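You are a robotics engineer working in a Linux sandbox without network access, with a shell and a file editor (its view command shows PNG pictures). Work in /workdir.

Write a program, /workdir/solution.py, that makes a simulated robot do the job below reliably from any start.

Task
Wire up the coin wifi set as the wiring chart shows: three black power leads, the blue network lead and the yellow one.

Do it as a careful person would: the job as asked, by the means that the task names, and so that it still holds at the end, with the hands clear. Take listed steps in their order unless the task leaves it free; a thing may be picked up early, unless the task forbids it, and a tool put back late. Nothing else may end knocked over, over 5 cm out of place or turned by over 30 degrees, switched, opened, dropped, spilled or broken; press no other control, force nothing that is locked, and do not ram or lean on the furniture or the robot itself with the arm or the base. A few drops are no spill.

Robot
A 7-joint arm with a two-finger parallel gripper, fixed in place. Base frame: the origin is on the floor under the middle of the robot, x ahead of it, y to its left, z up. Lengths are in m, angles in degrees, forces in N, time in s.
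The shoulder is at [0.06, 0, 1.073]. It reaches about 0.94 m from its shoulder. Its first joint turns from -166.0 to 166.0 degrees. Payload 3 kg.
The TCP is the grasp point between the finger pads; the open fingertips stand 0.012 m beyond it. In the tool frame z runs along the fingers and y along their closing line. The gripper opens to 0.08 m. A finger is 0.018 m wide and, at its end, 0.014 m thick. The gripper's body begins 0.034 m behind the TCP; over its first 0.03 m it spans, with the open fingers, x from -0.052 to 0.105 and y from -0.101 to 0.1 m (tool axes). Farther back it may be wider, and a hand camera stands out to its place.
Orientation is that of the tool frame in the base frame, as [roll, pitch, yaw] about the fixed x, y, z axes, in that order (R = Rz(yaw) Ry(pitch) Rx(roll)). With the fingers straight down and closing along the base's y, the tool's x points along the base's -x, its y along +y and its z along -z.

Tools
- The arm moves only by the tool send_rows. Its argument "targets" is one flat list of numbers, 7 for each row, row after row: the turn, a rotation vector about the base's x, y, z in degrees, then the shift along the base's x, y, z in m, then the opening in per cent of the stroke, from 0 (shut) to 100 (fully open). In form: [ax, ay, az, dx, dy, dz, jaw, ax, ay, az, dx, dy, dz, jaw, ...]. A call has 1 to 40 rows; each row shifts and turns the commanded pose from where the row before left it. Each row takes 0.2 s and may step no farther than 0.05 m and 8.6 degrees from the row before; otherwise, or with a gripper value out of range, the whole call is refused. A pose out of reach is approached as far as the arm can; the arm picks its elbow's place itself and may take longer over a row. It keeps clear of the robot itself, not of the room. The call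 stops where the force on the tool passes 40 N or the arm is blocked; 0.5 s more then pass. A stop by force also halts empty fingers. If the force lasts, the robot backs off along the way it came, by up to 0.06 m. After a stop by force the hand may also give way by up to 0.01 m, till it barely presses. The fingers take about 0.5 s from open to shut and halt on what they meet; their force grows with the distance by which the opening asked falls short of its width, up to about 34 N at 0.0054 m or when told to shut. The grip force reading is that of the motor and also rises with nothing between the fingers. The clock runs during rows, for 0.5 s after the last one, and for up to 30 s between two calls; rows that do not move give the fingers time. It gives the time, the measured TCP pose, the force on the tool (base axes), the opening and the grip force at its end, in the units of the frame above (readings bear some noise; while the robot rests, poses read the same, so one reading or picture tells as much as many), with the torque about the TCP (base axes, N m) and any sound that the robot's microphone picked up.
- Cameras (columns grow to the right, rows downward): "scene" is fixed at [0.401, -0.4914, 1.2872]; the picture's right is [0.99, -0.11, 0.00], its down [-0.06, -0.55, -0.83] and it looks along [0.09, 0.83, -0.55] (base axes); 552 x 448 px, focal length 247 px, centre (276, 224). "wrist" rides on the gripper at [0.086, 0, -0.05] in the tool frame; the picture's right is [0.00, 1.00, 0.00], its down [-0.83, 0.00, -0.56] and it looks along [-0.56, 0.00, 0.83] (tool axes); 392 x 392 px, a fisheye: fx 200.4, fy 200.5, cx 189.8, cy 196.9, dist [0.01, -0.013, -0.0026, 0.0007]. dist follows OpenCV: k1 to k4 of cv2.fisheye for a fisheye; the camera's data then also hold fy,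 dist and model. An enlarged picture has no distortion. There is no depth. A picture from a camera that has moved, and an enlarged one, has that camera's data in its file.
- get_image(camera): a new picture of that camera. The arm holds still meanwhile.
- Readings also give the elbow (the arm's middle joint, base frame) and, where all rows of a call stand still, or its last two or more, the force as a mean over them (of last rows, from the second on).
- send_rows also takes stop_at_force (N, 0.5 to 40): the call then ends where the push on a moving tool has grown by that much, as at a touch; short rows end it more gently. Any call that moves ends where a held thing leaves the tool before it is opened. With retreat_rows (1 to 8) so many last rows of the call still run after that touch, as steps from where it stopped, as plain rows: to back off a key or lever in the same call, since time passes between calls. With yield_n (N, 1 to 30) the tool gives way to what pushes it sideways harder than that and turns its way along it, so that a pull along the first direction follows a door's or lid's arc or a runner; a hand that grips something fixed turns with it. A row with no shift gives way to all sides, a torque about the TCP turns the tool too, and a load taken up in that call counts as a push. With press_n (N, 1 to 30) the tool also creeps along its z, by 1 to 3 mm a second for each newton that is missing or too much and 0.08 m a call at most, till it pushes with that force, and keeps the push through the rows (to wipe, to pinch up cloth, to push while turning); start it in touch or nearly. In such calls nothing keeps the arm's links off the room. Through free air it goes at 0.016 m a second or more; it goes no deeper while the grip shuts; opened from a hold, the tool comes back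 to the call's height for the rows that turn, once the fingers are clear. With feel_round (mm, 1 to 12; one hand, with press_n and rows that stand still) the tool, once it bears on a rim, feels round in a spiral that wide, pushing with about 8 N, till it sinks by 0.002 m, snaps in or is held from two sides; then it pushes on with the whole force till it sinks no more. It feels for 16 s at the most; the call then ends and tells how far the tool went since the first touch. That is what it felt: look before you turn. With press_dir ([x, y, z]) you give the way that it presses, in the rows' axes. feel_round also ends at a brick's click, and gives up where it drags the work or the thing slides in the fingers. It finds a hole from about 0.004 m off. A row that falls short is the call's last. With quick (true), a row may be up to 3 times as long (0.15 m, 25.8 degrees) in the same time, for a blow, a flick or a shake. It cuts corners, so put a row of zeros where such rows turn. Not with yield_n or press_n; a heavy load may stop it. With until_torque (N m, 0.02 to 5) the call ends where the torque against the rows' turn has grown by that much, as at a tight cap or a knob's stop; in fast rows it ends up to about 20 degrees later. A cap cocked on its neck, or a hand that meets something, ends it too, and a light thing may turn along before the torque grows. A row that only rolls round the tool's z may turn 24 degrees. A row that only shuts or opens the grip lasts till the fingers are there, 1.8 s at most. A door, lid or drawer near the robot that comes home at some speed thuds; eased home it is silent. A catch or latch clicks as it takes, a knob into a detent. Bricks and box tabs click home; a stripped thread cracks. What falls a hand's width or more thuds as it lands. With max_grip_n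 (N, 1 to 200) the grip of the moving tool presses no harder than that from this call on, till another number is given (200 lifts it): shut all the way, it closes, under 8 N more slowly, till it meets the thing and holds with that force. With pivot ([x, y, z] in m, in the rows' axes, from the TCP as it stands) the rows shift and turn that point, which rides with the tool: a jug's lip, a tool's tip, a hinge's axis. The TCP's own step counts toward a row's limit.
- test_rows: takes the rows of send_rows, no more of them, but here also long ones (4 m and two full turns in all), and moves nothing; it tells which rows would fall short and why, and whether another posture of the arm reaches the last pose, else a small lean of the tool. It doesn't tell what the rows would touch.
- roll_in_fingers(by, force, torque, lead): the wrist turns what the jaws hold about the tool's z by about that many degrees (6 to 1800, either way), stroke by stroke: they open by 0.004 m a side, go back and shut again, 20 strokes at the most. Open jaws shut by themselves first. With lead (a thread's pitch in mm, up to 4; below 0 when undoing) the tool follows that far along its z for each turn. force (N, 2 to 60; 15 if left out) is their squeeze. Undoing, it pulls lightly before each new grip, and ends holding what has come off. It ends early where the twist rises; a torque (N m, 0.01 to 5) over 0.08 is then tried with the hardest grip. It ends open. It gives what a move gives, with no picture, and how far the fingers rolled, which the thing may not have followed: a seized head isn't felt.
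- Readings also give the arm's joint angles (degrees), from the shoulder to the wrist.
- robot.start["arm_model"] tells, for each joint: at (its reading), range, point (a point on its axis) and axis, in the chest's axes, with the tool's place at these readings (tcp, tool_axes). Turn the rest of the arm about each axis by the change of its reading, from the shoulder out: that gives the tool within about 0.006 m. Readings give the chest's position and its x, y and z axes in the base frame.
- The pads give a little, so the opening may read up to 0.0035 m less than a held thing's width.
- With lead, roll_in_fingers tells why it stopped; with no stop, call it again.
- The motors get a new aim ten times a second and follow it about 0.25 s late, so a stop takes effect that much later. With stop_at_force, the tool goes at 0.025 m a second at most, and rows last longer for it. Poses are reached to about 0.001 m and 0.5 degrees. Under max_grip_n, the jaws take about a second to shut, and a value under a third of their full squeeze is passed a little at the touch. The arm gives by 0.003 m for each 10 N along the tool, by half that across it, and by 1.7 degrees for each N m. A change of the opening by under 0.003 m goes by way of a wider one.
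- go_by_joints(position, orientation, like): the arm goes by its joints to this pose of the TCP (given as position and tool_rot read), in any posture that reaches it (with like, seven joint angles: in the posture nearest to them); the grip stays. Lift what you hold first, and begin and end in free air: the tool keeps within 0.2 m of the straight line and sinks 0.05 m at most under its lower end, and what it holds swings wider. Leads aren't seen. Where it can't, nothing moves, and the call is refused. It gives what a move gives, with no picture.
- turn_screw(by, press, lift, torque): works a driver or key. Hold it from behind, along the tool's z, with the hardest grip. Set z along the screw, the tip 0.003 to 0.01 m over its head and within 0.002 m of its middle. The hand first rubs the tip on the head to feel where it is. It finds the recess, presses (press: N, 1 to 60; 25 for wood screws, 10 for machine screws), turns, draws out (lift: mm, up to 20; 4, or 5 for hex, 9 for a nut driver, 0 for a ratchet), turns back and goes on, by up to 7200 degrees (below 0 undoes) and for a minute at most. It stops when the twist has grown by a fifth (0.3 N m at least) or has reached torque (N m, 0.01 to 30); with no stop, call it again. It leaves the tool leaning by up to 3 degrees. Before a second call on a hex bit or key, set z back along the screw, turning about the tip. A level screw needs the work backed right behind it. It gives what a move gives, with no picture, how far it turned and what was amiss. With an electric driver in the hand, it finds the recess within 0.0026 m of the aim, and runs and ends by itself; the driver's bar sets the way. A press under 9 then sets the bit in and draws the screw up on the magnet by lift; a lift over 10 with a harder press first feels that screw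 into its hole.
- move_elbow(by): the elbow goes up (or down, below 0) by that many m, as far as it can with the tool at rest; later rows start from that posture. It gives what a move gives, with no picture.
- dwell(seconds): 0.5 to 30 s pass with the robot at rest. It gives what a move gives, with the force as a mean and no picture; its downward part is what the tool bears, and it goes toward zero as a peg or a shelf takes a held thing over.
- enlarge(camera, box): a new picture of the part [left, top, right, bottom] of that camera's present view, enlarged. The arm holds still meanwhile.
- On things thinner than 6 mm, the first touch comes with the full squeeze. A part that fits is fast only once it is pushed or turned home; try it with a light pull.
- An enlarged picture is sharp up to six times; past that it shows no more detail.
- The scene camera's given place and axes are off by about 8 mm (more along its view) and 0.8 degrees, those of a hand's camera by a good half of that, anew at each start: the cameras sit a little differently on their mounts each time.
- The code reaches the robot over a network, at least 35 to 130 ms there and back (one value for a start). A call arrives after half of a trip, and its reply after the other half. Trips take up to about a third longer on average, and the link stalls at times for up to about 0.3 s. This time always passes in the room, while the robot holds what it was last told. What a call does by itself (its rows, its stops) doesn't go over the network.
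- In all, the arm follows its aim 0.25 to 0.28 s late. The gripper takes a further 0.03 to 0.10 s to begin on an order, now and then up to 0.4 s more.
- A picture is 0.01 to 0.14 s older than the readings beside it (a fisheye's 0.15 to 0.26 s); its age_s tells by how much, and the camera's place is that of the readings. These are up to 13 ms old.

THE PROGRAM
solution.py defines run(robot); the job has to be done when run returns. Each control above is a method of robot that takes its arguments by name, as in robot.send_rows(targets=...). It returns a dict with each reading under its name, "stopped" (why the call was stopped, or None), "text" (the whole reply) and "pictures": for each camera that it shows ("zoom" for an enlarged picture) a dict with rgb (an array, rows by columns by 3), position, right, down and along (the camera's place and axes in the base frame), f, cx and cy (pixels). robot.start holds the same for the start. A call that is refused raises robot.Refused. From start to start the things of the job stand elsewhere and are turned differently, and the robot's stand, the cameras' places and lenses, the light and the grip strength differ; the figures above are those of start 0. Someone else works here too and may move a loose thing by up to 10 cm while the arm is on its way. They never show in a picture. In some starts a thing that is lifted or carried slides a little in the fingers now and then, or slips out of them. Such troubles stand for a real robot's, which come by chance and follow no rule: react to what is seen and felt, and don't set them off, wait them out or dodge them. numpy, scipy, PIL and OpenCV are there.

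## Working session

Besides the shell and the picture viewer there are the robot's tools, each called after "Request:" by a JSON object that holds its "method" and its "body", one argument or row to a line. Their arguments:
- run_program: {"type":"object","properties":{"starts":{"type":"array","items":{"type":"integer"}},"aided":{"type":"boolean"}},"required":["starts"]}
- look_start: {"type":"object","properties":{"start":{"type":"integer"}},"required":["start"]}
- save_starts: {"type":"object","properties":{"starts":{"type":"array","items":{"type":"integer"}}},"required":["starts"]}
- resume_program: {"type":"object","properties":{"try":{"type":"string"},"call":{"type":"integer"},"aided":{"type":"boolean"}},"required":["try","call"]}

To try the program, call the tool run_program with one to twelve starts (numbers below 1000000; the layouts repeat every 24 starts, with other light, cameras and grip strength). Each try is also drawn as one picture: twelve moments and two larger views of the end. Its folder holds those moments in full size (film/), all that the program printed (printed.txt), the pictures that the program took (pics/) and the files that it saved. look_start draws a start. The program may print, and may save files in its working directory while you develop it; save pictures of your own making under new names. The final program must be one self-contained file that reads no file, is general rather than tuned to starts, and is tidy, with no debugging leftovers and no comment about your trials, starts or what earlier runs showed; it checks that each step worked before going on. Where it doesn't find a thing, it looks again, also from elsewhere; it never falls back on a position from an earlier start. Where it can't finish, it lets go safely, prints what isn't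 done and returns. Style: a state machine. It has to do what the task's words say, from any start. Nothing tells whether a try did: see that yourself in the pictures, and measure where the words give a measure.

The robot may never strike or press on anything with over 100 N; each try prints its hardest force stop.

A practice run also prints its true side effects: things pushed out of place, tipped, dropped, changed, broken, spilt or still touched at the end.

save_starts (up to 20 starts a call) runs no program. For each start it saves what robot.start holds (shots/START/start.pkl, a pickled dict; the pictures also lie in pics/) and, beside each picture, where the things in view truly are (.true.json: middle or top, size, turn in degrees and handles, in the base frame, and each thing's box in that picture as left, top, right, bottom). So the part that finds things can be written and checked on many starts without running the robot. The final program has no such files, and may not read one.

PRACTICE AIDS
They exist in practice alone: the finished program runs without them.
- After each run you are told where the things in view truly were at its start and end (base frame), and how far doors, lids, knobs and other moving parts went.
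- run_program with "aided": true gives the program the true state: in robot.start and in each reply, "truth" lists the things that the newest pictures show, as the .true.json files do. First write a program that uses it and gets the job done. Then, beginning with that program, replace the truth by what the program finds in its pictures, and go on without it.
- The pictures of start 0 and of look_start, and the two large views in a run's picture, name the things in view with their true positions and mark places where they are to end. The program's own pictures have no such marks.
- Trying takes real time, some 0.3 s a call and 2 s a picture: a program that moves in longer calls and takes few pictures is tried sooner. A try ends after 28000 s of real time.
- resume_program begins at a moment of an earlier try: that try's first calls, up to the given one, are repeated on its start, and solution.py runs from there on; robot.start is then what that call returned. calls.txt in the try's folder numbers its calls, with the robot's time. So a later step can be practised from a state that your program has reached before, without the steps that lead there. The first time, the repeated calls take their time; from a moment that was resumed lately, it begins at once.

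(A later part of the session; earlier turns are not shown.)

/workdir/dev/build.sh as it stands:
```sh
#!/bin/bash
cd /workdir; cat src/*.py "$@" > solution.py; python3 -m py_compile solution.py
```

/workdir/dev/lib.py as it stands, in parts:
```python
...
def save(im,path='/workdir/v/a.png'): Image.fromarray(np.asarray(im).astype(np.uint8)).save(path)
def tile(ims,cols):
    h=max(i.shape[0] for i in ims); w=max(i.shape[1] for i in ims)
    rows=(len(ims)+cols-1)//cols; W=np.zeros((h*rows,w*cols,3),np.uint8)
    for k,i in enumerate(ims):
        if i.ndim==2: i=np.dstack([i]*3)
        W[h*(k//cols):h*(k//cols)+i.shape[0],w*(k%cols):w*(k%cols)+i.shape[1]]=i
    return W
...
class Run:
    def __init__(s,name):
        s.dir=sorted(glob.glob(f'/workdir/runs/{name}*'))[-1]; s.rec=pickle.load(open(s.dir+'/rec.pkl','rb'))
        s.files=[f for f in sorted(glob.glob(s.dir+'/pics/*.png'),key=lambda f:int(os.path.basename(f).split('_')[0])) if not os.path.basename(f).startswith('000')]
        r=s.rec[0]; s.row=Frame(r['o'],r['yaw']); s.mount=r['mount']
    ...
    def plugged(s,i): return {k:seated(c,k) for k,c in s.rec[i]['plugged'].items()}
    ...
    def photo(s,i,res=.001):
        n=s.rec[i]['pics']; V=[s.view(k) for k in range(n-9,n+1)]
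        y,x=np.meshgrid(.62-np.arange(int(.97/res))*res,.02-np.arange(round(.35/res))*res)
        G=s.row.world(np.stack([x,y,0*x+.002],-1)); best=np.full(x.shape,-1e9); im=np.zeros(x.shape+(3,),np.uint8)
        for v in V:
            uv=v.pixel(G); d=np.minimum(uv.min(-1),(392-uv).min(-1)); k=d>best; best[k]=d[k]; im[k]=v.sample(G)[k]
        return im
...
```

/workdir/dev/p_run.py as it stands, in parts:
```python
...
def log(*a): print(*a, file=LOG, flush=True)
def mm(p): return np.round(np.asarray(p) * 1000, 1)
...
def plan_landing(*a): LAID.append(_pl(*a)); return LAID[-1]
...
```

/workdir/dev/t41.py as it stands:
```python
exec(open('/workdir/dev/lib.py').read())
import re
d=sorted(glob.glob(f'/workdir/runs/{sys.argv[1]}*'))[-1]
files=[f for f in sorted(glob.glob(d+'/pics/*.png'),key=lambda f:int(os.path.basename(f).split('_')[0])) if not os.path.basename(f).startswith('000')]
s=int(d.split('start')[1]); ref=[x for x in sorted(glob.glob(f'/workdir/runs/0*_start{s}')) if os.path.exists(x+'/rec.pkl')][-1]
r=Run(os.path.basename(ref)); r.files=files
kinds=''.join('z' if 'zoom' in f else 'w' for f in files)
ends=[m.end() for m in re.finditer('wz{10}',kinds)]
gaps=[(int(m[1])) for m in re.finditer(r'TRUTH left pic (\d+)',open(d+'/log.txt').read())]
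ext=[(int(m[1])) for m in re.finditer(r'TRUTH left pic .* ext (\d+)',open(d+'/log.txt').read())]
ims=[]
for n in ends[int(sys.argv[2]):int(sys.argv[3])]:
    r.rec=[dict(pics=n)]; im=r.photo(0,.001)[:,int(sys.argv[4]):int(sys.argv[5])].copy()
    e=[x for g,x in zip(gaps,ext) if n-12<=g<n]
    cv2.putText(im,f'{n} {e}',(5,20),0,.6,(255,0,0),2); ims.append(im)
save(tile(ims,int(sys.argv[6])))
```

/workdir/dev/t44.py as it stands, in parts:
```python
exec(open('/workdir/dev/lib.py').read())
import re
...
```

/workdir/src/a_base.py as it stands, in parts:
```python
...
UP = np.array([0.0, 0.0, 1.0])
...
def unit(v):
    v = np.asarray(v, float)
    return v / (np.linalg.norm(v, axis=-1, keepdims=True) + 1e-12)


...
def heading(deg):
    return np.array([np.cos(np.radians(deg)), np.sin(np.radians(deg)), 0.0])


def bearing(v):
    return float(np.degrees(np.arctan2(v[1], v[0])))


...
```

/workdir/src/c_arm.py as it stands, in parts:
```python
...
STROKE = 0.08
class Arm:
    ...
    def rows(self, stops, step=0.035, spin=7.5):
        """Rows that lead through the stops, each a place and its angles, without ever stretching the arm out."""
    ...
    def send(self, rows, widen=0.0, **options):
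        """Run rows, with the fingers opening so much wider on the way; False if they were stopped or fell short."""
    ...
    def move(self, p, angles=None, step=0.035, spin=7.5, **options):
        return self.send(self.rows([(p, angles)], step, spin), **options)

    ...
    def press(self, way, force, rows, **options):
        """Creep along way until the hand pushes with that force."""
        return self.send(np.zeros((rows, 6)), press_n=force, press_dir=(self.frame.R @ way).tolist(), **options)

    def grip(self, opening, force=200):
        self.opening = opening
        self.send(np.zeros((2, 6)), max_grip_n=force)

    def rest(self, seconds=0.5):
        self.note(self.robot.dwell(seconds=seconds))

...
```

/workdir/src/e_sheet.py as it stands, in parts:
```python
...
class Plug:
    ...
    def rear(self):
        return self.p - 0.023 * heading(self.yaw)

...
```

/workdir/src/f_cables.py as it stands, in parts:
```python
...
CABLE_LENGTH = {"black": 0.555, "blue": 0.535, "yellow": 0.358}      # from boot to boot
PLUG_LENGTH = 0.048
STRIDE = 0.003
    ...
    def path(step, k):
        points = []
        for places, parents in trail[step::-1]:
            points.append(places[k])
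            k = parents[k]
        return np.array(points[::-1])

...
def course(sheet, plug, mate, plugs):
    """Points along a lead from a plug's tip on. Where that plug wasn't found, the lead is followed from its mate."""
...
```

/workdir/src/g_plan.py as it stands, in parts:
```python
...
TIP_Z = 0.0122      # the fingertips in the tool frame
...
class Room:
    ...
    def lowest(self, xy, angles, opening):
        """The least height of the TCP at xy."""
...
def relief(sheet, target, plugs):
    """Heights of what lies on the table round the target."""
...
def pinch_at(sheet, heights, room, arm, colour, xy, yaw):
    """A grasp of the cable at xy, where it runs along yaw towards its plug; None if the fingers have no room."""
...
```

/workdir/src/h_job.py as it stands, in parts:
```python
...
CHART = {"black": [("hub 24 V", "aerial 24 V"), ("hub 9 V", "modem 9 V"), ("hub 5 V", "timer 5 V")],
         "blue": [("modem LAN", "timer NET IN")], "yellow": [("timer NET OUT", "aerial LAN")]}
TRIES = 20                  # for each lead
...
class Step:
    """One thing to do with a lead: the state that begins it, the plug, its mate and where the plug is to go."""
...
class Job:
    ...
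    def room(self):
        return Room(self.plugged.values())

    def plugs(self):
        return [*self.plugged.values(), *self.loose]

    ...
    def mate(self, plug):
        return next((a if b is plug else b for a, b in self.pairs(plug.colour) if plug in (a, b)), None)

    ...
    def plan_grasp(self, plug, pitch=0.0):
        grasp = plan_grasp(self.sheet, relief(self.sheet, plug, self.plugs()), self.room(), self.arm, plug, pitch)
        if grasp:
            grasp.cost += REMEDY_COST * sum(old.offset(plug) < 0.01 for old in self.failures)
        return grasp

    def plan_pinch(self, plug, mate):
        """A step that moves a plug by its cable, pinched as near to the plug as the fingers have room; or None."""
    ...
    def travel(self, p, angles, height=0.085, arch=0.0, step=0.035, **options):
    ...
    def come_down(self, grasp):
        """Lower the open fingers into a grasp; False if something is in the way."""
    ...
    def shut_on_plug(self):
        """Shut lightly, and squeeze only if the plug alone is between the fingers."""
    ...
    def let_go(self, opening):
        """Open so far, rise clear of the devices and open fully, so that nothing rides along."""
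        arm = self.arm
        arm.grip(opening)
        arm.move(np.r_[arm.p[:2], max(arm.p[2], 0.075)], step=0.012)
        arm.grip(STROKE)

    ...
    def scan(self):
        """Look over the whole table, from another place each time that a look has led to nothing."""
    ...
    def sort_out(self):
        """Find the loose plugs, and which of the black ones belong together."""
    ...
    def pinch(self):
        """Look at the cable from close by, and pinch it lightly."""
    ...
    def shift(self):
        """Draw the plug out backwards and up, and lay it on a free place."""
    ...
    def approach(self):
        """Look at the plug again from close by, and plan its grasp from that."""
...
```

View /workdir/v/a.png

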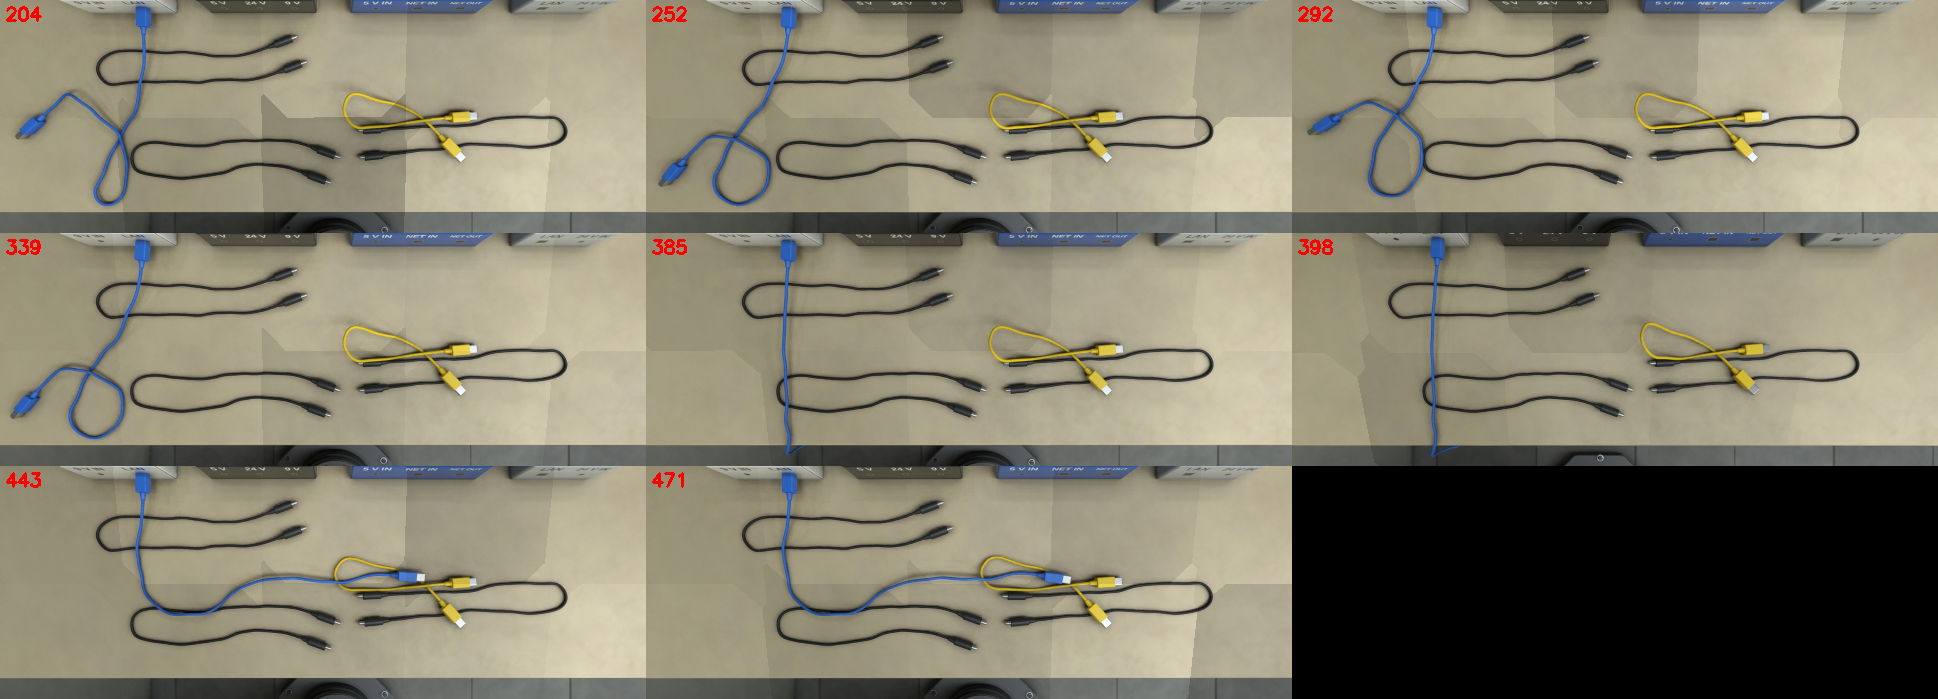

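```bash
cd /workdir; sed -n 10,80p dev/p_x14.py; for d in runs/029*; do echo "$(basename $d) $(grep -E 'FETCHED|DANGLE|TRUTH|GAP|HUNG|PINCH' $d/log.txt | cut -c1-100 | head -12 | tr '\n' '|')"; done | cut -c1-900
```

```text
def flip_try(job, d, yawed, pitch, last, side):
    arm = job.arm; job.scan(); job.sort_out()
    for plug in sorted((p for p in job.loose if p.kind == 'net'), key=lambda p: np.linalg.norm(p.p - last)):
        line, heights = course(job.sheet, plug, job.mate(plug), job.plugs()), relief(job.sheet, plug, job.plugs())
        k0 = int((PLUG_LENGTH + d) / STRIDE); g = None
        for k in sorted(range(k0 - 2, k0 + 5), key=lambda k: abs(k - k0)):
            if k + 4 < len(line):
                g = pinch_at(job.sheet, heights, job.room(), arm, plug.colour, line[k], bearing(line[k - 3] - line[k + 3]))
                if g and not g.backwards: break
                if g and job.room().lowest(g.p, g.angles - [180, 0, 0], .014) < TIP_Z and arm.strain(g.p, g.angles[0] - 180) < .5:
                    g.angles[0] -= 180; g.backwards = False; break
                g = None
        if not g: continue
        step = job.step = Step(0, None, plug, job.mate(plug), g); step.line = line
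        T = [t for t in arm.robot.truth if 'plug' in t['name'] and plug.colour in t['name']]
        t = min(T, key=lambda t: np.linalg.norm(arm.frame.local(t['centre']) - plug.p))
        state = job.pinch()
        if state == job.shift: break
        if state == job.scan: return last
    else:
        log('NONE'); return last
    log('TRY', plug.colour, 'd', k * 3 - 48, 'yawed', yawed, 'pitch', pitch, 'before ext', round(1000 * (t['foot_top_z'][1] - t['foot_top_z'][0])), 'tilt', t['tilt'], 'score', round(plug.score, 2))
    free, pivot = k * STRIDE - 0.012, line[:k + 60][-1]
    laid = job.plan_landing(step, plug, pivot, free + np.linalg.norm(line[k] - pivot) - 0.04, margin=0.09)
    yaw = laid.yaw + 90 * side * yawed
    way = heading(yaw - 90 * side)
    nose = laid.p * [1, 1, 0] + 0.025 * way - 0.018 * heading(yaw)
    h = free + 0.04
    ok = arm.move(np.r_[arm.p[:2], h], step=0.01, stop_at_force=5) and job.travel(nose + h * UP, (yaw, 0, 0), h, step=0.01)
    a = np.array([arm.angles[0], pitch, 0])
    ok = ok and arm.move(nose + h * UP, a); arm.rest(1.5)
    truth_of(job, plug.colour, arm.p - 0.05 * UP, 'hang')
    log('HAND', ok, mm(arm.p), arm.angles)
    stops = [(nose - 1.25 * free * np.sin(t) * way + (TIP_Z + 0.004 + (free + 0.004) * np.cos(t)) * UP, a * [1, 1 - t / 1.571, 1]) for t in np.radians([0, 15, 30, 45, 60, 75, 90])]
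    if job.room().free(stops, 0.004): ok = arm.send(arm.rows(stops, 0.006), stop_at_force=4)
    else: log('NOT FREE')
    log('HAND', ok, mm(arm.p), arm.angles)
    job.let_go(0.016)
    p = truth_of(job, plug.colour, laid.p, 'left')
    return last if p is None else p
def resume(job):
    arm = job.arm; state = job.find_devices
    while state != job.scan: state = state()
    log('SURVEYED', arm.frame.o.tolist(), arm.frame.yaw, arm.mount.tolist())
    CHART['black'] = []
    variants = list(itertools.product((0.024, 0.051), (0, 1), (0, -30)))
    k = int(arm.reply['clock'] * 10 + abs(arm.reply['contact_force'][0]) * 10)
    for n in range(10):
        if n % 3 == 0: last = np.array([-0.15, (0.3, -0.1)[n // 3 % 2], 0])
        last = flip_try(job, *variants[(k + 3 * n) % 8], last, (1, -1)[(n + k // 8) % 2])
    job.scan()
    return job.finish
029_start25 TRUTH hang pic 31 [-120.5  193.9   87.9] tilt 88 ext 20|TRUTH left pic 33 [-217.4  190.3    6.9] tilt 90 ext 14|TRUTH hang pic 48 [-276.1   94.9  107.9] tilt 110 ext 35|TRUTH left pic 50 [-254.9  158.5    5.9] tilt 90 ext 13|TRUTH hang pic 65 [-172.8   38.3   51.9] tilt 8 ext 52|TRUTH left pic 67 [-163.6   84.3    5.9] tilt 90 ext 12|TRUTH hang pic 82 [-244.3  155.    94.9] tilt 76 ext 30|TRUTH left pic 84 [-181.3  133.1    5.9] tilt 88 ext 13|TRUTH hang pic 112 [-252.     5.8   62.9] tilt 2 ext 51|TRUTH left pic 114 [-240.7   68.    19.9] tilt 41 ext 46|TRUTH hang pic 129 [-231.5    6.5    7.9] tilt 80 ext 20|TRUTH left pic 131 [-232.2   10.     7.9] tilt 80 ext 20|
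029_start29 TRUTH hang pic 31 [-108.1   98.8   72.3] tilt 30 ext 50|TRUTH left pic 33 [-110.2  158.9    5.3] tilt 90 ext 12|
029_start30 TRUTH hang pic 31 [-117.9  261.7  105.1] tilt 97 ext 25|TRUTH left pic 33 [-185.8  232.     6.1] tilt 90 ext 12|
029_start32 TRUTH hang pic 44 [-150.6  225.6    5.4] tilt 90 ext 12|TRUTH left pic 46 [-150.6  225.6    5.4] tilt 90 ext 12|
029_start36 TRUTH hang pic 31 [-121.1  244.4  104.5] tilt 97 ext 25|TRUTH left pic 33 [-178.3  195.6    5.5] tilt 90 ext 12|TRUTH hang pic 48 [-118.2  144.    59.5] tilt 28 ext 52|TRUTH left pic 50 [-194.6  155.3    7.5] tilt 82 ext 19|TRUTH hang pic 65 [-119.5 -116.2   46.5] tilt 11 ext 53|TRUTH left pic 67 [-186.   -82.3    8.5] tilt 90 ext 18|TRUTH hang pic 82 [-177.4 -185.6   84.5] tilt 68 ext 32|TRUTH left pic 84 [-229.8 -136.1   10.5] tilt 80 ext 26|TRUTH hang pic 99 [-191.6 -140.3   21.5] tilt 37 ext 49|TRUTH left pic 101 [-250.2 -244.3   16.5] tilt 59 ext 39|TRUTH hang pic 142 [-146.4  -30.    63.5] tilt 26 ext 52|TRUTH left pic 144 [-238.3  -56.9    7.5] tilt 80 ext 20|
029_start38 TRUTH hang pic 31 [-78.3  79.6  87.3] tilt 82 ext 26|TRUTH left pic 33 [-50.7 145.4  11.3] tilt 97 ext 19|TRUTH hang pic 48 [-138.3  196.3   77.3] tilt 38 ext 49|TRUTH left pic 50 [-232.4  150.4    5.3] tilt 90 ext 12|
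029_start43 
029_start45 TRUTH hang pic 31 [-151.7  306.3   58.1] tilt 26 ext 52|TRUTH left pic 33 [-126.9  329.7    5.1] tilt 90 ext 12|TRUTH hang pic 48 [-169.4  350.9   52.1] tilt 17 ext 53|TRUTH left pic 50 [-225.2  293.6    5.1] tilt 90 ext 12|TRUTH hang pic 65 [-237.9  350.2    8.1] tilt 92 ext 18|TRUTH left pic 67 [-239.4  348.8    8.1] tilt 92 ext 18|TRUTH hang pic 82 [-199.1  -39.4   47.1] tilt 18 ext 52|TRUTH left pic 84 [-251.5  -64.9    5.1] tilt 90 ext 12|TRUTH hang pic 99 [-163.1 -122.2   77.1] tilt 64 ext 39|TRUTH left pic 101 [-116.4  -78.4   10.1] tilt 77 ext 28|TRUTH hang pic 129 [-182.1  399.    66.1] tilt 26 ext 51|TRUTH left pic 131 [-181.4  353.     8.1] tilt 90 ext 19|
```

```bash
cd /workdir; cat > dev/p_x16.py <<'EOF'

def fetch(job, colour):
    arm = job.arm; job.scan(); job.sort_out()
    for plug in (p for p in job.loose if p.colour == colour):
        g = job.plan_grasp(plug)
        if not g:
            step = job.plan_pinch(plug, job.mate(plug))
            if step:
                job.step = step
                if job.pinch() == job.shift: job.shift(); log('OP shifted')
            continue
        job.step = Step(0, None, plug, job.mate(plug), g)
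        if job.approach() != job.take: continue
        if job.come_down(job.step.grasp) and job.shut_on_plug():
            log('FETCHED', colour, arm.gap, 'score', round(plug.score, 2), 'BACK' * job.step.grasp.backwards, 'pic', arm.robot.pics)
            return plug
        job.let_go(0.024)

def turn_over(job, plug):
    arm, step, L = job.arm, job.step, CABLE_LENGTH[plug.colour] + 0.02
    arm.move(np.r_[arm.p[:2], 0.035], step=0.006)
    anchor = step.mate.rear()
    side = 1 if anchor[1] < 0.12 else -1
    far = np.array([-0.19, anchor[1] + side * np.sqrt(L ** 2 - 0.155 ** 2 - 0.06 ** 2), 0.085])
    u = unit((far - anchor) * [1, 1, 0]); lean = -side * (-1 if step.grasp.backwards else 1)
    ok = job.travel(far - 0.1 * u, (bearing(u) + 180 * step.grasp.backwards, 0, 0), 0.085, step=0.02, stop_at_force=6)
    yaw = arm.angles[0]
    ok = ok and arm.move(far - 0.03 * u, step=0.005, stop_at_force=3)
    if ok: arm.press(u, 2.5, 35); log('TAUT', mm(far), mm(arm.p), arm.angles, arm.force)
    arm.move(arm.p - 0.003 * u, (yaw, 0, 58 * lean), spin=5)
    log('ROLLED', ok, mm(arm.p), arm.angles, arm.force, arm.reply['joint angles'])
    p = arm.p - 0.015 * u; p[2] = job.room().lowest(p, arm.angles, 0.02) - 0.006
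    arm.move(p, step=0.004, stop_at_force=5)
    arm.grip(arm.gap + 0.006)
    arm.move(arm.p + 0.06 * u, step=0.006, stop_at_force=5)
    arm.grip(0.05)
    arm.move(arm.p + 0.04 * UP, (yaw, 0, 0))
    arm.grip(STROKE); log('OP roll')

def dangle(job, plug, side, sideways):
    arm = job.arm; job.let_go(0.024)
    line, heights = course(job.sheet, plug, job.mate(plug), job.plugs()), relief(job.sheet, plug, job.plugs())
    k0 = int((PLUG_LENGTH + 0.056) / STRIDE); g = None
    for k in range(k0, k0 + 20):
        if k + 4 < len(line):
            g = pinch_at(job.sheet, heights, job.room(), arm, plug.colour, line[k], bearing(line[k - 3] - line[k + 3]))
            if g: break
    if not g: return log('OP nopinch')
    step = job.step = Step(0, None, plug, job.mate(plug), g); step.line = line
    if job.pinch() != job.shift: return log('OP nopinch')
    flip = 180 * step.grasp.backwards
    free, pivot = k * STRIDE - 0.012, line[:k + 60][-1]
    laid = job.plan_landing(step, plug, pivot, free + np.linalg.norm(line[k] - pivot) - 0.04, margin=0.09)
    yaw = laid.yaw + 45 * side * sideways
    way = heading(yaw - 90 * side * sideways)
    nose = laid.p * [1, 1, 0] + 0.025 * way - 0.018 * heading(yaw)
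    h = free + 0.04
    ok = arm.move(np.r_[arm.p[:2], h], step=0.01, stop_at_force=5) and job.travel(nose + h * UP, (yaw + flip, 0, 0), h, step=0.01)
    a = np.array([arm.angles[0], 0, 0]); arm.rest(1.5)
    stops = [(nose - 1.25 * free * np.sin(t) * way + (TIP_Z + 0.004 + (free + 0.004) * np.cos(t)) * UP, a) for t in np.radians([0, 15, 30, 45, 60, 75, 90])]
    if job.room().free(stops, 0.004): ok = arm.send(arm.rows(stops, 0.006), stop_at_force=4)
    else: log('NOT FREE'); arm.move(np.r_[arm.p[:2], 0.02], step=.006, stop_at_force=4)
    job.let_go(0.016); log('OP', 'sideways' if sideways else 'straight', k * 3 - 48)

def resume(job):
    arm = job.arm; state = job.find_devices
    while state != job.choose: state = state()
    log('SURVEYED', arm.frame.o.tolist(), arm.frame.yaw, arm.mount.tolist())
    k = int(arm.reply['clock'] * 10 + abs(arm.reply['contact_force'][0]) * 10)
    for colour in ('yellow', 'blue'):
        for w in job.tries: job.tries[w] = 0 if w in CHART[colour] else TRIES
        state = job.scan
        while state and state != job.finish and not any(p.colour == colour for p in job.plugged.values()): state = state()
        for n in range(9):
            plug = fetch(job, colour)
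            if not plug: continue
            if job.step.mate not in job.plugged.values() or n == 8: job.let_go(0.024); break
            k += job.step.askew
            if job.step.askew and k % 3: dangle(job, plug, (1, -1)[k // 3 % 2], 1)
            else: turn_over(job, plug)
    return job.finish
EOF
dev/build.sh dev/p_run.py dev/p_x16.py
```

```text
(no output)
```

Request:
{"method": "run_program", "body": {
  "starts": [25,29,30,36,38,44,45,47],
  "aided": true
}}

```text
start 25: the program ran to its end; ended at 915 s after 690 calls; force stops 0; side effects: none; picture: runs/031_start25/film.png
truly, at the start (base frame, m): power lead middle [0.255, 0.695, 0.743]; power plug middle [0.364, 0.576, 0.746], turned -130.0 degrees; power plug middle [0.39, 0.606, 0.746], turned -130.0 degrees; power lead middle [0.581, 0.304, 0.742]; power plug middle [0.443, 0.389, 0.746], turned 51.0 degrees; power plug middle [0.468, 0.42, 0.746], turned 51.0 degrees; power lead middle [0.149, 0.658, 0.742]; power plug middle [0.257, 0.538, 0.746], turned -131.0 degrees; power plug middle [0.283, 0.569, 0.746], turned -131.0 degrees; blue network lead middle [0.33, 0.607, 0.742]; blue network plug middle [0.44, 0.493, 0.746], turned -129.0 degrees; blue network plug middle [0.465, 0.524, 0.746], turned -129.0 degrees; yellow network lead middle [0.611, 0.403, 0.743]; yellow network plug middle [0.505, 0.444, 0.746], turned 59.0 degrees; yellow network plug middle [0.526, 0.478, 0.746], turned 59.0 degrees
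truly, at the end (base frame, m): power lead middle [0.255, 0.694, 0.743]; power plug middle [0.37, 0.581, 0.746], turned -130.0 degrees; power plug middle [0.39, 0.606, 0.746], turned -130.0 degrees; power lead middle [0.58, 0.304, 0.742]; power plug middle [0.443, 0.389, 0.746], turned 51.0 degrees; power plug middle [0.468, 0.42, 0.746], turned 51.0 degrees; power lead middle [0.163, 0.65, 0.742]; power plug middle [0.257, 0.538, 0.746], turned -131.0 degrees; power plug middle [0.299, 0.544, 0.746], turned -132.0 degrees; blue network lead middle [0.387, 0.527, 0.751]; blue network plug middle [0.568, 0.316, 0.746], turned -137.0 degrees; blue network plug middle [0.299, 0.758, 0.766], turned -43.0 degrees; yellow network lead middle [0.421, 0.38, 0.747]; yellow network plug middle [0.609, 0.439, 0.767], turned -58.0 degrees; yellow network plug middle [0.294, 0.323, 0.659], turned -33.0 degrees
Not done: the black lead from hub 24 V to aerial 24 V.
Not done: the black lead from hub 9 V to modem 9 V.
Not done: the black lead from hub 5 V to timer 5 V.
Not done: the blue lead from modem LAN to timer NET IN.
Not done: the yellow lead from timer NET OUT to aerial LAN.
plugged 2 tries [20, 20, 20, 1, 20]

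start 29: the program ran to its end; ended at 987 s after 747 calls; force stops 0; side effects: none; picture: runs/031_start29/film.png
truly, at the start (base frame, m): power lead middle [0.377, 0.589, 0.761]; power lead middle [0.596, 0.244, 0.742]; power lead middle [0.242, 0.462, 0.742]; power plug middle [0.322, 0.322, 0.746], turned -143.0 degrees; blue network lead middle [0.273, 0.572, 0.742]; blue network plug middle [0.33, 0.423, 0.746], turned -152.0 degrees; blue network plug middle [0.365, 0.442, 0.746], turned -152.0 degrees; yellow network lead middle [0.589, 0.342, 0.743]; yellow network plug middle [0.494, 0.405, 0.746], turned 46.0 degrees; yellow network plug middle [0.521, 0.434, 0.746], turned 46.0 degrees
truly, at the end (base frame, m): power lead middle [0.374, 0.588, 0.761]; power lead middle [0.596, 0.247, 0.742]; power plug middle [0.443, 0.299, 0.746], turned 68.0 degrees; power plug middle [0.461, 0.335, 0.746], turned 65.0 degrees; power lead middle [0.312, 0.387, 0.742]; power plug middle [0.387, 0.239, 0.746], turned -155.0 degrees; power plug middle [0.412, 0.269, 0.746], turned -152.0 degrees; blue network lead middle [0.363, 0.451, 0.752]; blue network plug middle [0.541, 0.242, 0.748], turned -141.0 degrees; yellow network lead middle [0.422, 0.436, 0.753]
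Not done: the black lead from hub 24 V to aerial 24 V.
Not done: the black lead from hub 9 V to modem 9 V.
Not done: the black lead from hub 5 V to timer 5 V.
Not done: the blue lead from modem LAN to timer NET IN.
Not done: the yellow lead from timer NET OUT to aerial LAN.
plugged 1 tries [20, 20, 20, 1, 20]

start 30: the program ran to its end; ended at 954 s after 712 calls; force stops 0; side effects: none; picture: runs/031_start30/film.png
truly, at the start (base frame, m): power lead middle [0.329, 0.663, 0.742]; power plug middle [0.409, 0.533, 0.746], turned -157.0 degrees; power plug middle [0.446, 0.548, 0.746], turned -157.0 degrees; power lead middle [0.653, 0.274, 0.742]; power plug middle [0.526, 0.373, 0.746], turned 45.0 degrees; power plug middle [0.554, 0.401, 0.746], turned 45.0 degrees; power lead middle [0.218, 0.54, 0.742]; power plug middle [0.309, 0.414, 0.746], turned -149.0 degrees; power plug middle [0.344, 0.435, 0.746], turned -149.0 degrees; blue network lead middle [0.205, 0.664, 0.742]; blue network plug middle [0.288, 0.528, 0.746], turned -141.0 degrees; blue network plug middle [0.319, 0.553, 0.746], turned -141.0 degrees; yellow network lead middle [0.602, 0.407, 0.743]; yellow network plug middle [0.508, 0.472, 0.746], turned 45.0 degrees; yellow network plug middle [0.536, 0.5, 0.746], turned 45.0 degrees
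truly, at the end (base frame, m): power lead middle [0.329, 0.663, 0.742]; power plug middle [0.409, 0.533, 0.746], turned -158.0 degrees; power plug middle [0.447, 0.549, 0.746], turned -158.0 degrees; power lead middle [0.651, 0.272, 0.742]; power plug middle [0.521, 0.368, 0.746], turned 43.0 degrees; power plug middle [0.553, 0.401, 0.746], turned 45.0 degrees; power lead middle [0.218, 0.54, 0.742]; power plug middle [0.309, 0.414, 0.746], turned -149.0 degrees; power plug middle [0.344, 0.435, 0.746], turned -148.0 degrees; blue network lead middle [0.435, 0.483, 0.759]; blue network plug middle [0.36, 0.686, 0.748], turned -3.0 degrees; yellow network lead middle [0.444, 0.448, 0.757]; yellow network plug middle [0.617, 0.441, 0.766], turned -45.0 degrees; yellow network plug middle [0.326, 0.557, 0.746], turned -174.0 degrees; wiring chart middle [0.52, 0.949, 0.873], turned -48.0 degrees
Not done: the black lead from hub 24 V to aerial 24 V.
Not done: the black lead from hub 9 V to modem 9 V.
Not done: the black lead from hub 5 V to timer 5 V.
Not done: the blue lead from modem LAN to timer NET IN.
Not done: the yellow lead from timer NET OUT to aerial LAN.
plugged 2 tries [20, 20, 20, 1, 20]

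start 36: the program ran to its end; ended at 1034 s after 756 calls; force stops 0; side effects: none; picture: runs/031_start36/film.png
truly, at the start (base frame, m): power lead middle [0.159, 0.653, 0.742]; power plug middle [0.282, 0.549, 0.746], turned -121.0 degrees; power plug middle [0.305, 0.582, 0.746], turned -119.0 degrees; power lead middle [0.33, 0.28, 0.742]; power plug middle [0.23, 0.406, 0.746], turned 31.0 degrees; power plug middle [0.264, 0.427, 0.746], turned 31.0 degrees; power lead middle [0.018, 0.505, 0.732]; power plug middle [0.14, 0.4, 0.746], turned -120.0 degrees; power plug middle [0.161, 0.435, 0.746], turned -121.0 degrees; blue network lead middle [0.064, 0.622, 0.742]; blue network plug middle [0.177, 0.508, 0.746], turned -131.0 degrees; blue network plug middle [0.197, 0.543, 0.746], turned -123.0 degrees; yellow network lead middle [0.403, 0.387, 0.743]; yellow network plug middle [0.333, 0.476, 0.746], turned 28.0 degrees; yellow network plug middle [0.368, 0.495, 0.746], turned 28.0 degrees
truly, at the end (base frame, m): power lead middle [0.159, 0.653, 0.742]; power plug middle [0.282, 0.549, 0.746], turned -121.0 degrees; power plug middle [0.305, 0.582, 0.746], turned -119.0 degrees; power lead middle [0.311, 0.27, 0.742]; power plug middle [0.23, 0.406, 0.746], turned 31.0 degrees; power plug middle [0.258, 0.424, 0.746], turned 20.0 degrees; power lead middle [0.018, 0.504, 0.732]; power plug middle [0.14, 0.4, 0.746], turned -120.0 degrees; power plug middle [0.161, 0.435, 0.746], turned -121.0 degrees; blue network lead middle [0.227, 0.516, 0.748]; blue network plug middle [0.408, 0.303, 0.746], turned -146.0 degrees; blue network plug middle [0.158, 0.758, 0.766], turned -44.0 degrees; yellow network lead middle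 [0.318, 0.428, 0.747]; yellow network plug middle [0.212, 0.566, 0.746], turned 30.0 degrees; yellow network plug middle [0.475, 0.441, 0.766], turned -47.0 degrees
Not done: the black lead from hub 24 V to aerial 24 V.
Not done: the black lead from hub 9 V to modem 9 V.
Not done: the black lead from hub 5 V to timer 5 V.
Not done: the blue lead from modem LAN to timer NET IN.
Not done: the yellow lead from timer NET OUT to aerial LAN.
plugged 2 tries [20, 20, 20, 2, 20]

start 38: the program ran to its end; ended at 1080 s after 758 calls; force stops 0; side effects: none; picture: runs/031_start38/film.png
truly, at the start (base frame, m): power lead middle [0.348, 0.641, 0.743]; power plug middle [0.445, 0.512, 0.746], turned -137.0 degrees; power plug middle [0.476, 0.54, 0.746], turned -135.0 degrees; power lead middle [0.451, 0.277, 0.742]; power plug middle [0.336, 0.391, 0.746], turned 38.0 degrees; power plug middle [0.368, 0.415, 0.746], turned 38.0 degrees; power lead middle [0.116, 0.638, 0.742]; power plug middle [0.204, 0.502, 0.746], turned -140.0 degrees; power plug middle [0.235, 0.528, 0.746], turned -140.0 degrees; blue network lead middle [0.296, 0.653, 0.744]; blue network plug middle [0.318, 0.499, 0.746], turned -163.0 degrees; blue network plug middle [0.362, 0.505, 0.746], turned -159.0 degrees; yellow network lead middle [0.625, 0.395, 0.743]; yellow network plug middle [0.523, 0.445, 0.746], turned 53.0 degrees; yellow network plug middle [0.547, 0.477, 0.746], turned 53.0 degrees
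truly, at the end (base frame, m): power lead middle [0.35, 0.606, 0.743]; power lead middle [0.449, 0.279, 0.742]; power lead middle [0.116, 0.638, 0.742]; blue network lead middle [0.387, 0.518, 0.749]; blue network plug middle [0.553, 0.285, 0.746], turned 26.0 degrees; yellow network lead middle [0.389, 0.644, 0.76]
Not done: the black lead from hub 24 V to aerial 24 V.
Not done: the black lead from hub 9 V to modem 9 V.
Not done: the black lead from hub 5 V to timer 5 V.
Not done: the blue lead from modem LAN to timer NET IN.
Not done: the yellow lead from timer NET OUT to aerial LAN.
plugged 2 tries [20, 20, 20, 1, 20]

start 44: the program ran to its end; ended at 864 s after 671 calls; force stops 0; side effects: none; picture: runs/031_start44/film.png
truly, at the start (base frame, m): power lead middle [0.179, 0.665, 0.742]; power plug middle [0.271, 0.539, 0.746], turned -149.0 degrees; power plug middle [0.306, 0.56, 0.746], turned -149.0 degrees; power lead middle [0.408, 0.215, 0.742]; power plug middle [0.331, 0.357, 0.746], turned 21.0 degrees; power plug middle [0.368, 0.372, 0.746], turned 21.0 degrees; power lead middle [0.123, 0.508, 0.742]; power plug middle [0.214, 0.393, 0.746], turned -160.0 degrees; power plug middle [0.252, 0.407, 0.746], turned -160.0 degrees; blue network lead middle [0.114, 0.646, 0.742]; blue network plug middle [0.173, 0.51, 0.746], turned -168.0 degrees; blue network plug middle [0.213, 0.518, 0.746], turned -168.0 degrees; yellow network lead middle [0.444, 0.417, 0.743]; yellow network plug middle [0.336, 0.453, 0.746], turned 61.0 degrees; yellow network plug middle [0.355, 0.488, 0.746], turned 61.0 degrees
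truly, at the end (base frame, m): power lead middle [0.181, 0.667, 0.742]; power plug middle [0.272, 0.54, 0.746], turned -149.0 degrees; power plug middle [0.306, 0.56, 0.746], turned -150.0 degrees; power lead middle [0.407, 0.215, 0.742]; power plug middle [0.331, 0.357, 0.746], turned 21.0 degrees; power plug middle [0.368, 0.372, 0.746], turned 22.0 degrees; power lead middle [0.123, 0.508, 0.742]; power plug middle [0.214, 0.393, 0.746], turned -160.0 degrees; power plug middle [0.252, 0.407, 0.746], turned -160.0 degrees; blue network lead middle [0.286, 0.511, 0.75]; blue network plug middle [0.193, 0.723, 0.766], turned -44.0 degrees; blue network plug middle [0.436, 0.283, 0.748], turned -162.0 degrees; yellow network lead middle [0.385, 0.322, 0.756]; yellow network plug middle [0.511, 0.405, 0.766], turned -45.0 degrees; yellow network plug middle [0.238, 0.349, 0.748], turned -13.0 degrees
Not done: the black lead from hub 24 V to aerial 24 V.
Not done: the black lead from hub 9 V to modem 9 V.
Not done: the black lead from hub 5 V to timer 5 V.
Not done: the blue lead from modem LAN to timer NET IN.
Not done: the yellow lead from timer NET OUT to aerial LAN.
plugged 2 tries [20, 20, 20, 1, 20]

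start 45: the program ran to its end; ended at 1155 s after 774 calls; force stops 0; side effects: none; picture: runs/031_start45/film.png
truly, at the start (base frame, m): power lead middle [0.272, 0.558, 0.742]; power plug middle [0.381, 0.438, 0.746], turned -130.0 degrees; power plug middle [0.407, 0.469, 0.746], turned -130.0 degrees; power lead middle [0.394, 0.156, 0.742]; power plug middle [0.299, 0.287, 0.746], turned 29.0 degrees; power plug middle [0.334, 0.306, 0.746], turned 29.0 degrees; power lead middle [0.047, 0.498, 0.742]; power plug middle [0.163, 0.384, 0.746], turned -127.0 degrees; power plug middle [0.187, 0.417, 0.746], turned -127.0 degrees; blue network lead middle [0.152, 0.598, 0.742]; blue network plug middle [0.23, 0.461, 0.746], turned -143.0 degrees; blue network plug middle [0.262, 0.485, 0.746], turned -143.0 degrees; yellow network lead middle [0.531, 0.236, 0.743]; yellow network plug middle [0.429, 0.287, 0.746], turned 53.0 degrees; yellow network plug middle [0.453, 0.319, 0.746], turned 53.0 degrees
truly, at the end (base frame, m): power lead middle [0.272, 0.558, 0.742]; power plug middle [0.381, 0.438, 0.746], turned -130.0 degrees; power plug middle [0.407, 0.469, 0.746], turned -130.0 degrees; power lead middle [0.394, 0.156, 0.742]; power plug middle [0.299, 0.287, 0.746], turned 29.0 degrees; power plug middle [0.334, 0.306, 0.746], turned 29.0 degrees; power lead middle [0.051, 0.497, 0.742]; power plug middle [0.163, 0.385, 0.746], turned -127.0 degrees; power plug middle [0.196, 0.417, 0.746], turned -127.0 degrees; blue network lead middle [0.349, 0.411, 0.75]; blue network plug middle [0.264, 0.652, 0.766], turned -44.0 degrees; blue network plug middle [0.53, 0.192, 0.746], turned 45.0 degrees; yellow network lead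 middle [0.417, 0.334, 0.747]; yellow network plug middle [0.294, 0.47, 0.746], turned 38.0 degrees; yellow network plug middle [0.582, 0.335, 0.766], turned -46.0 degrees
Not done: the black lead from hub 24 V to aerial 24 V.
Not done: the black lead from hub 9 V to modem 9 V.
Not done: the black lead from hub 5 V to timer 5 V.
Not done: the blue lead from modem LAN to timer NET IN.
Not done: the yellow lead from timer NET OUT to aerial LAN.
plugged 2 tries [20, 20, 20, 1, 20]

start 47: the program ran to its end; ended at 1035 s after 750 calls; force stops 0; side effects: none; picture: runs/031_start47/film.png
truly, at the start (base frame, m): power lead middle [0.358, 0.589, 0.742]; power plug middle [0.492, 0.495, 0.746], turned -100.0 degrees; power plug middle [0.499, 0.534, 0.746], turned -100.0 degrees; power lead middle [0.48, 0.216, 0.741]; power plug middle [0.435, 0.371, 0.746], turned 9.0 degrees; power plug middle [0.474, 0.377, 0.746], turned 9.0 degrees; power lead middle [0.178, 0.503, 0.742]; power plug middle [0.297, 0.394, 0.746], turned -125.0 degrees; power plug middle [0.32, 0.427, 0.746], turned -125.0 degrees; blue network lead middle [0.146, 0.64, 0.742]; blue network plug middle [0.275, 0.548, 0.746], turned -118.0 degrees; blue network plug middle [0.294, 0.584, 0.746], turned -118.0 degrees; yellow network lead middle [0.525, 0.452, 0.743]; yellow network plug middle [0.412, 0.45, 0.746], turned 81.0 degrees; yellow network plug middle [0.418, 0.489, 0.746], turned 81.0 degrees
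truly, at the end (base frame, m): power lead middle [0.359, 0.59, 0.742]; power plug middle [0.493, 0.494, 0.746], turned -102.0 degrees; power plug middle [0.499, 0.534, 0.746], turned -100.0 degrees; power lead middle [0.479, 0.215, 0.74]; power plug middle [0.434, 0.371, 0.746], turned 9.0 degrees; power plug middle [0.471, 0.376, 0.746], turned 10.0 degrees; power lead middle [0.178, 0.503, 0.742]; power plug middle [0.297, 0.394, 0.746], turned -125.0 degrees; power plug middle [0.32, 0.427, 0.746], turned -125.0 degrees; blue network lead middle [0.412, 0.481, 0.747]; blue network plug middle [0.627, 0.302, 0.746], turned -119.0 degrees; blue network plug middle [0.335, 0.723, 0.766], turned -42.0 degrees; yellow network lead middle [0.498, 0.418, 0.752]; yellow network plug middle [0.652, 0.406, 0.766], turned -46.0 degrees; yellow network plug middle [0.364, 0.551, 0.746], turned -128.0 degrees
Not done: the black lead from hub 24 V to aerial 24 V.
Not done: the black lead from hub 9 V to modem 9 V.
Not done: the black lead from hub 5 V to timer 5 V.
Not done: the blue lead from modem LAN to timer NET IN.
Not done: the yellow lead from timer NET OUT to aerial LAN.
plugged 2 tries [20, 20, 20, 1, 20]
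```

```bash
cd /workdir; for d in runs/031*; do echo "$(basename $d) $(grep -E '^(FETCHED|OP|TAUT)|pop' $d/log.txt | awk '{ if ($1=="FETCHED") printf "%s%s ", substr($2,1,1), $3*1000; else if ($1=="OP") printf "[%s%s] ", substr($2,1,4),$3; else if ($1=="TAUT") printf "t"; else printf "POP " } END {print ""}')"; done; grep -h ROLLED runs/031*/log.txt | head -8
```

```text
031_start25 y14.4 t[roll] y11.1 [nopi] y11.2 t[roll] y11.1 [nopi] y11.2 [side66] b14.3 t[roll] b14 t[roll] b14.4 t[roll] b14.2 t[roll] b14.5 t[roll] b14.3 t[roll] b14.6 t[roll] b14.4 t[roll] b14.1 
031_start29 y14.4 t[roll] y11 POP [side87] b14.1 t[roll] b14.2 t[roll] b14.3 t[roll] b14.3 t[roll] b14.3 t[roll] b14.4 t[roll] b14.3 t[roll] b14.2 t[roll] b14.1 
031_start30 y14 t[roll] b14.3 t[roll] b14.1 t[roll] b14.3 t[roll] b14.4 t[roll] b14.4 t[roll] b14.4 t[roll] b14.3 t[roll] b16.6 POP [side78] 
031_start36 y14.1 t[roll] y14.5 t[roll] y14.3 t[roll] y14.1 t[roll] [shif] b14.4 t[roll] b14.2 t[roll] b14.1 t[roll] b14.4 t[roll] b14.2 t[roll] b14.2 t[roll] b14.2 t[roll] b14.7 
031_start38 y14.1 t[roll] y11.4 t[roll] y11.4 [nopi] y11.2 [side84] y11.4 t[roll] y14.2 t[roll] y14.1 POP b14.2 t[roll] b14.2 t[roll] b14 t[roll] b14 t[roll] b13.9 t[roll] b14.4 t[roll] b13.9 t[roll] b14.2 t[roll] b14.2 
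031_start44 y14.6 t[roll] [shif] y11.6 [nopi] y11.3 [nopi] y11.3 t[roll] [shif] y11.5 [nopi] y11.5 [nopi] y11.5 b14.5 t[roll] b11.4 t[roll] b11.4 [nopi] b11.3 [nopi] b11.4 t[roll] b11.5 [nopi] b11.3 
031_start45 y14.2 t[roll] y14.2 t[roll] y14 t[roll] y14.2 t[roll] y14.2 t[roll] y14 t[roll] y14.8 t[roll] y14.7 t[roll] y14.1 b14.5 t[roll] b14.5 t[roll] b14.6 t[roll] b14.1 t[roll] b14.1 t[roll] b14.5 t[roll] b14.4 t[roll] b14.4 t[roll] b14.3 
031_start47 y14.1 t[roll] y11.5 [nopi] y11.5 [nopi] y11.3 t[roll] y17.3 [nopi] y17.4 [nopi] y16.8 t[roll] y14.4 t[roll] y14.3 b14.4 t[roll] b14.1 t[roll] b14.5 t[roll] b14.5 t[roll] b14.3 t[roll] b14.3 t[roll] b14.2 t[roll] b14.2 t[roll] b14.4 
ROLLED True [-183.2  266.7   85.4] [114.6   0.4 -57.8] [-0.2 -0.5  0.1] [-12.2, 81.6, 68.3, 131.1, -163.8, 44.3, -0.7]
ROLLED True [-182.7  268.1   87.2] [114.6  -0.6 -57.1] [-0.1  0.1 -0.6] [-18.6, 98.8, 70.6, 132.7, -163.4, 50.9, -18.6]
ROLLED True [-184.5 -125.    86.5] [-106.3    0.    56.1] [ 0.6  0.1 -0.1] [111.9, 71.1, -66.9, 136.5, 163.5, 42.5, -8.1]
ROLLED True [-186.1 -125.    84.8] [-106.4   -0.2   56.1] [-1.1  0.1 -0.3] [115.9, 80.0, -67.9, 137.4, 163.4, 45.3, 1.4]
ROLLED True [-185.3 -125.2   86. ] [-106.2   -0.4   56.2] [-0.5 -0.6 -1. ] [115.2, 78.6, -67.9, 137.4, 163.4, 45.5, -0.3]
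ROLLED True [-185.9 -127.6   82.4] [-106.4   -0.2   55.6] [ 0.6  0.4 -0.5] [111.9, 72.4, -66.7, 136.5, 163.2, 43.3, -6.7]
ROLLED True [-186.6 -124.6   85.7] [-106.1    0.4   55.9] [ 0.7  0.1 -1.3] [113.8, 74.8, -67.4, 137.0, 163.2, 43.4, -4.1]
ROLLED True [-186.6 -127.4   85.2] [-106.7   -0.2   56. ] [ 0.4  0.6 -1.1] [112.7, 73.3, -67.1, 136.8, 163.5, 43.3, -5.8]
```

```bash
cd /workdir; python3 dev/t41.py 031_start44 1 21 100 900 4; python3 -c "
from PIL import Image; im=Image.open('/workdir/v/a.png'); im.resize((im.width*6//10,im.height*6//10),Image.LANCZOS).save('/workdir/v/a.png')"
```

```text
(no output)
```

View /workdir/v/a.png

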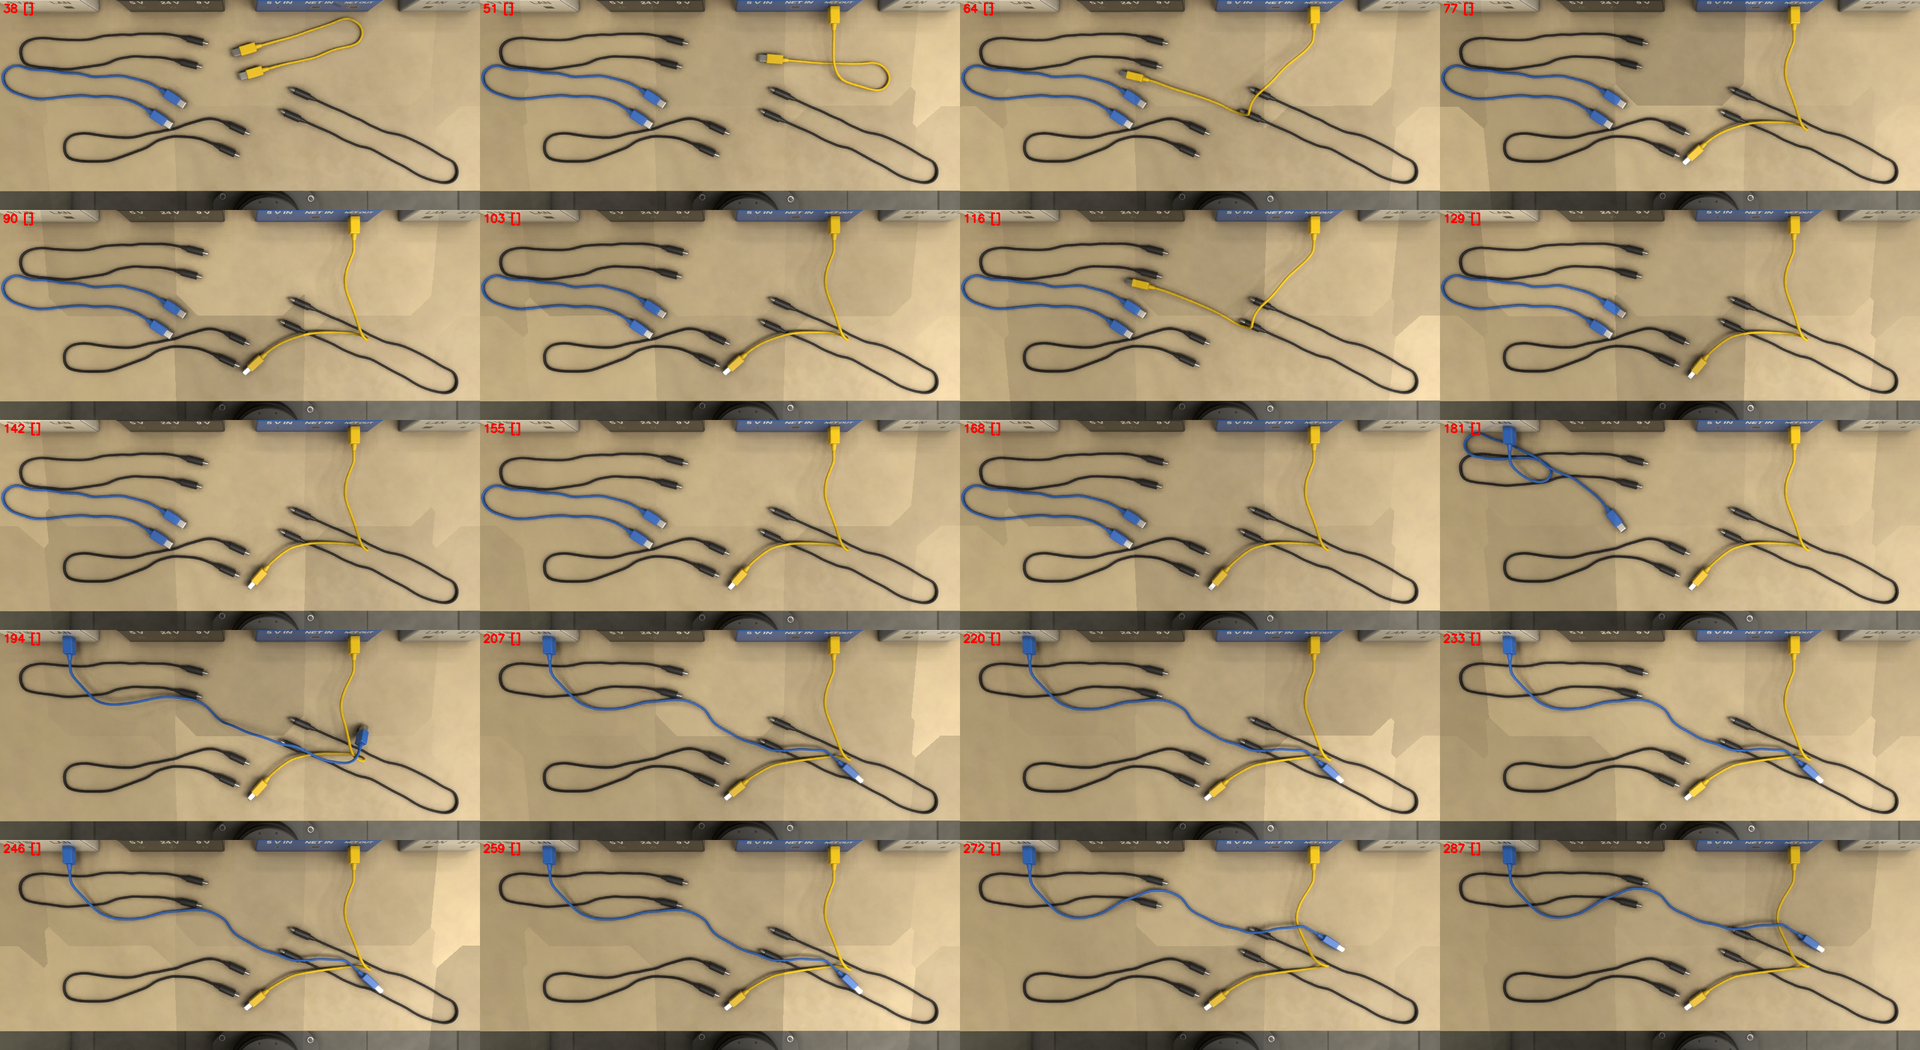

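```bash
cd /workdir; cat > dev/t45.py <<'EOF'
exec(open('/workdir/dev/lib.py').read())
import re
ims=[]
for d in sorted(glob.glob('/workdir/runs/02[256]*')):
    if not os.path.exists(d+'/rec.pkl'): continue
    log=open(d+'/log.txt').read(); name=os.path.basename(d); r=None
    for m in re.finditer(r'^(\d+) \S+ hoist > (\S+) landing (blu|yel)\S+',log,re.M):
        r=r or Run(name); calls=[x['call'] for x in r.rec]; c=int(m[1]); nxt=[k for k in calls if k>c]
        if not nxt: continue
        line=re.search(rf'^{nxt[0]} \S+ sort_out.*',log,re.M)[0]
        im=r.photo(calls.index(nxt[0]),.002).copy(); cv2.putText(im,f'{name[:3]}_{name[-2:]} {c} {m[3]} '+'SIDE'*('SIDE' in line),(5,15),0,.5,(255,0,0),2); ims.append(im)
save(tile(ims,4))
EOF
python3 dev/t45.py
```

```text
(no output)
```

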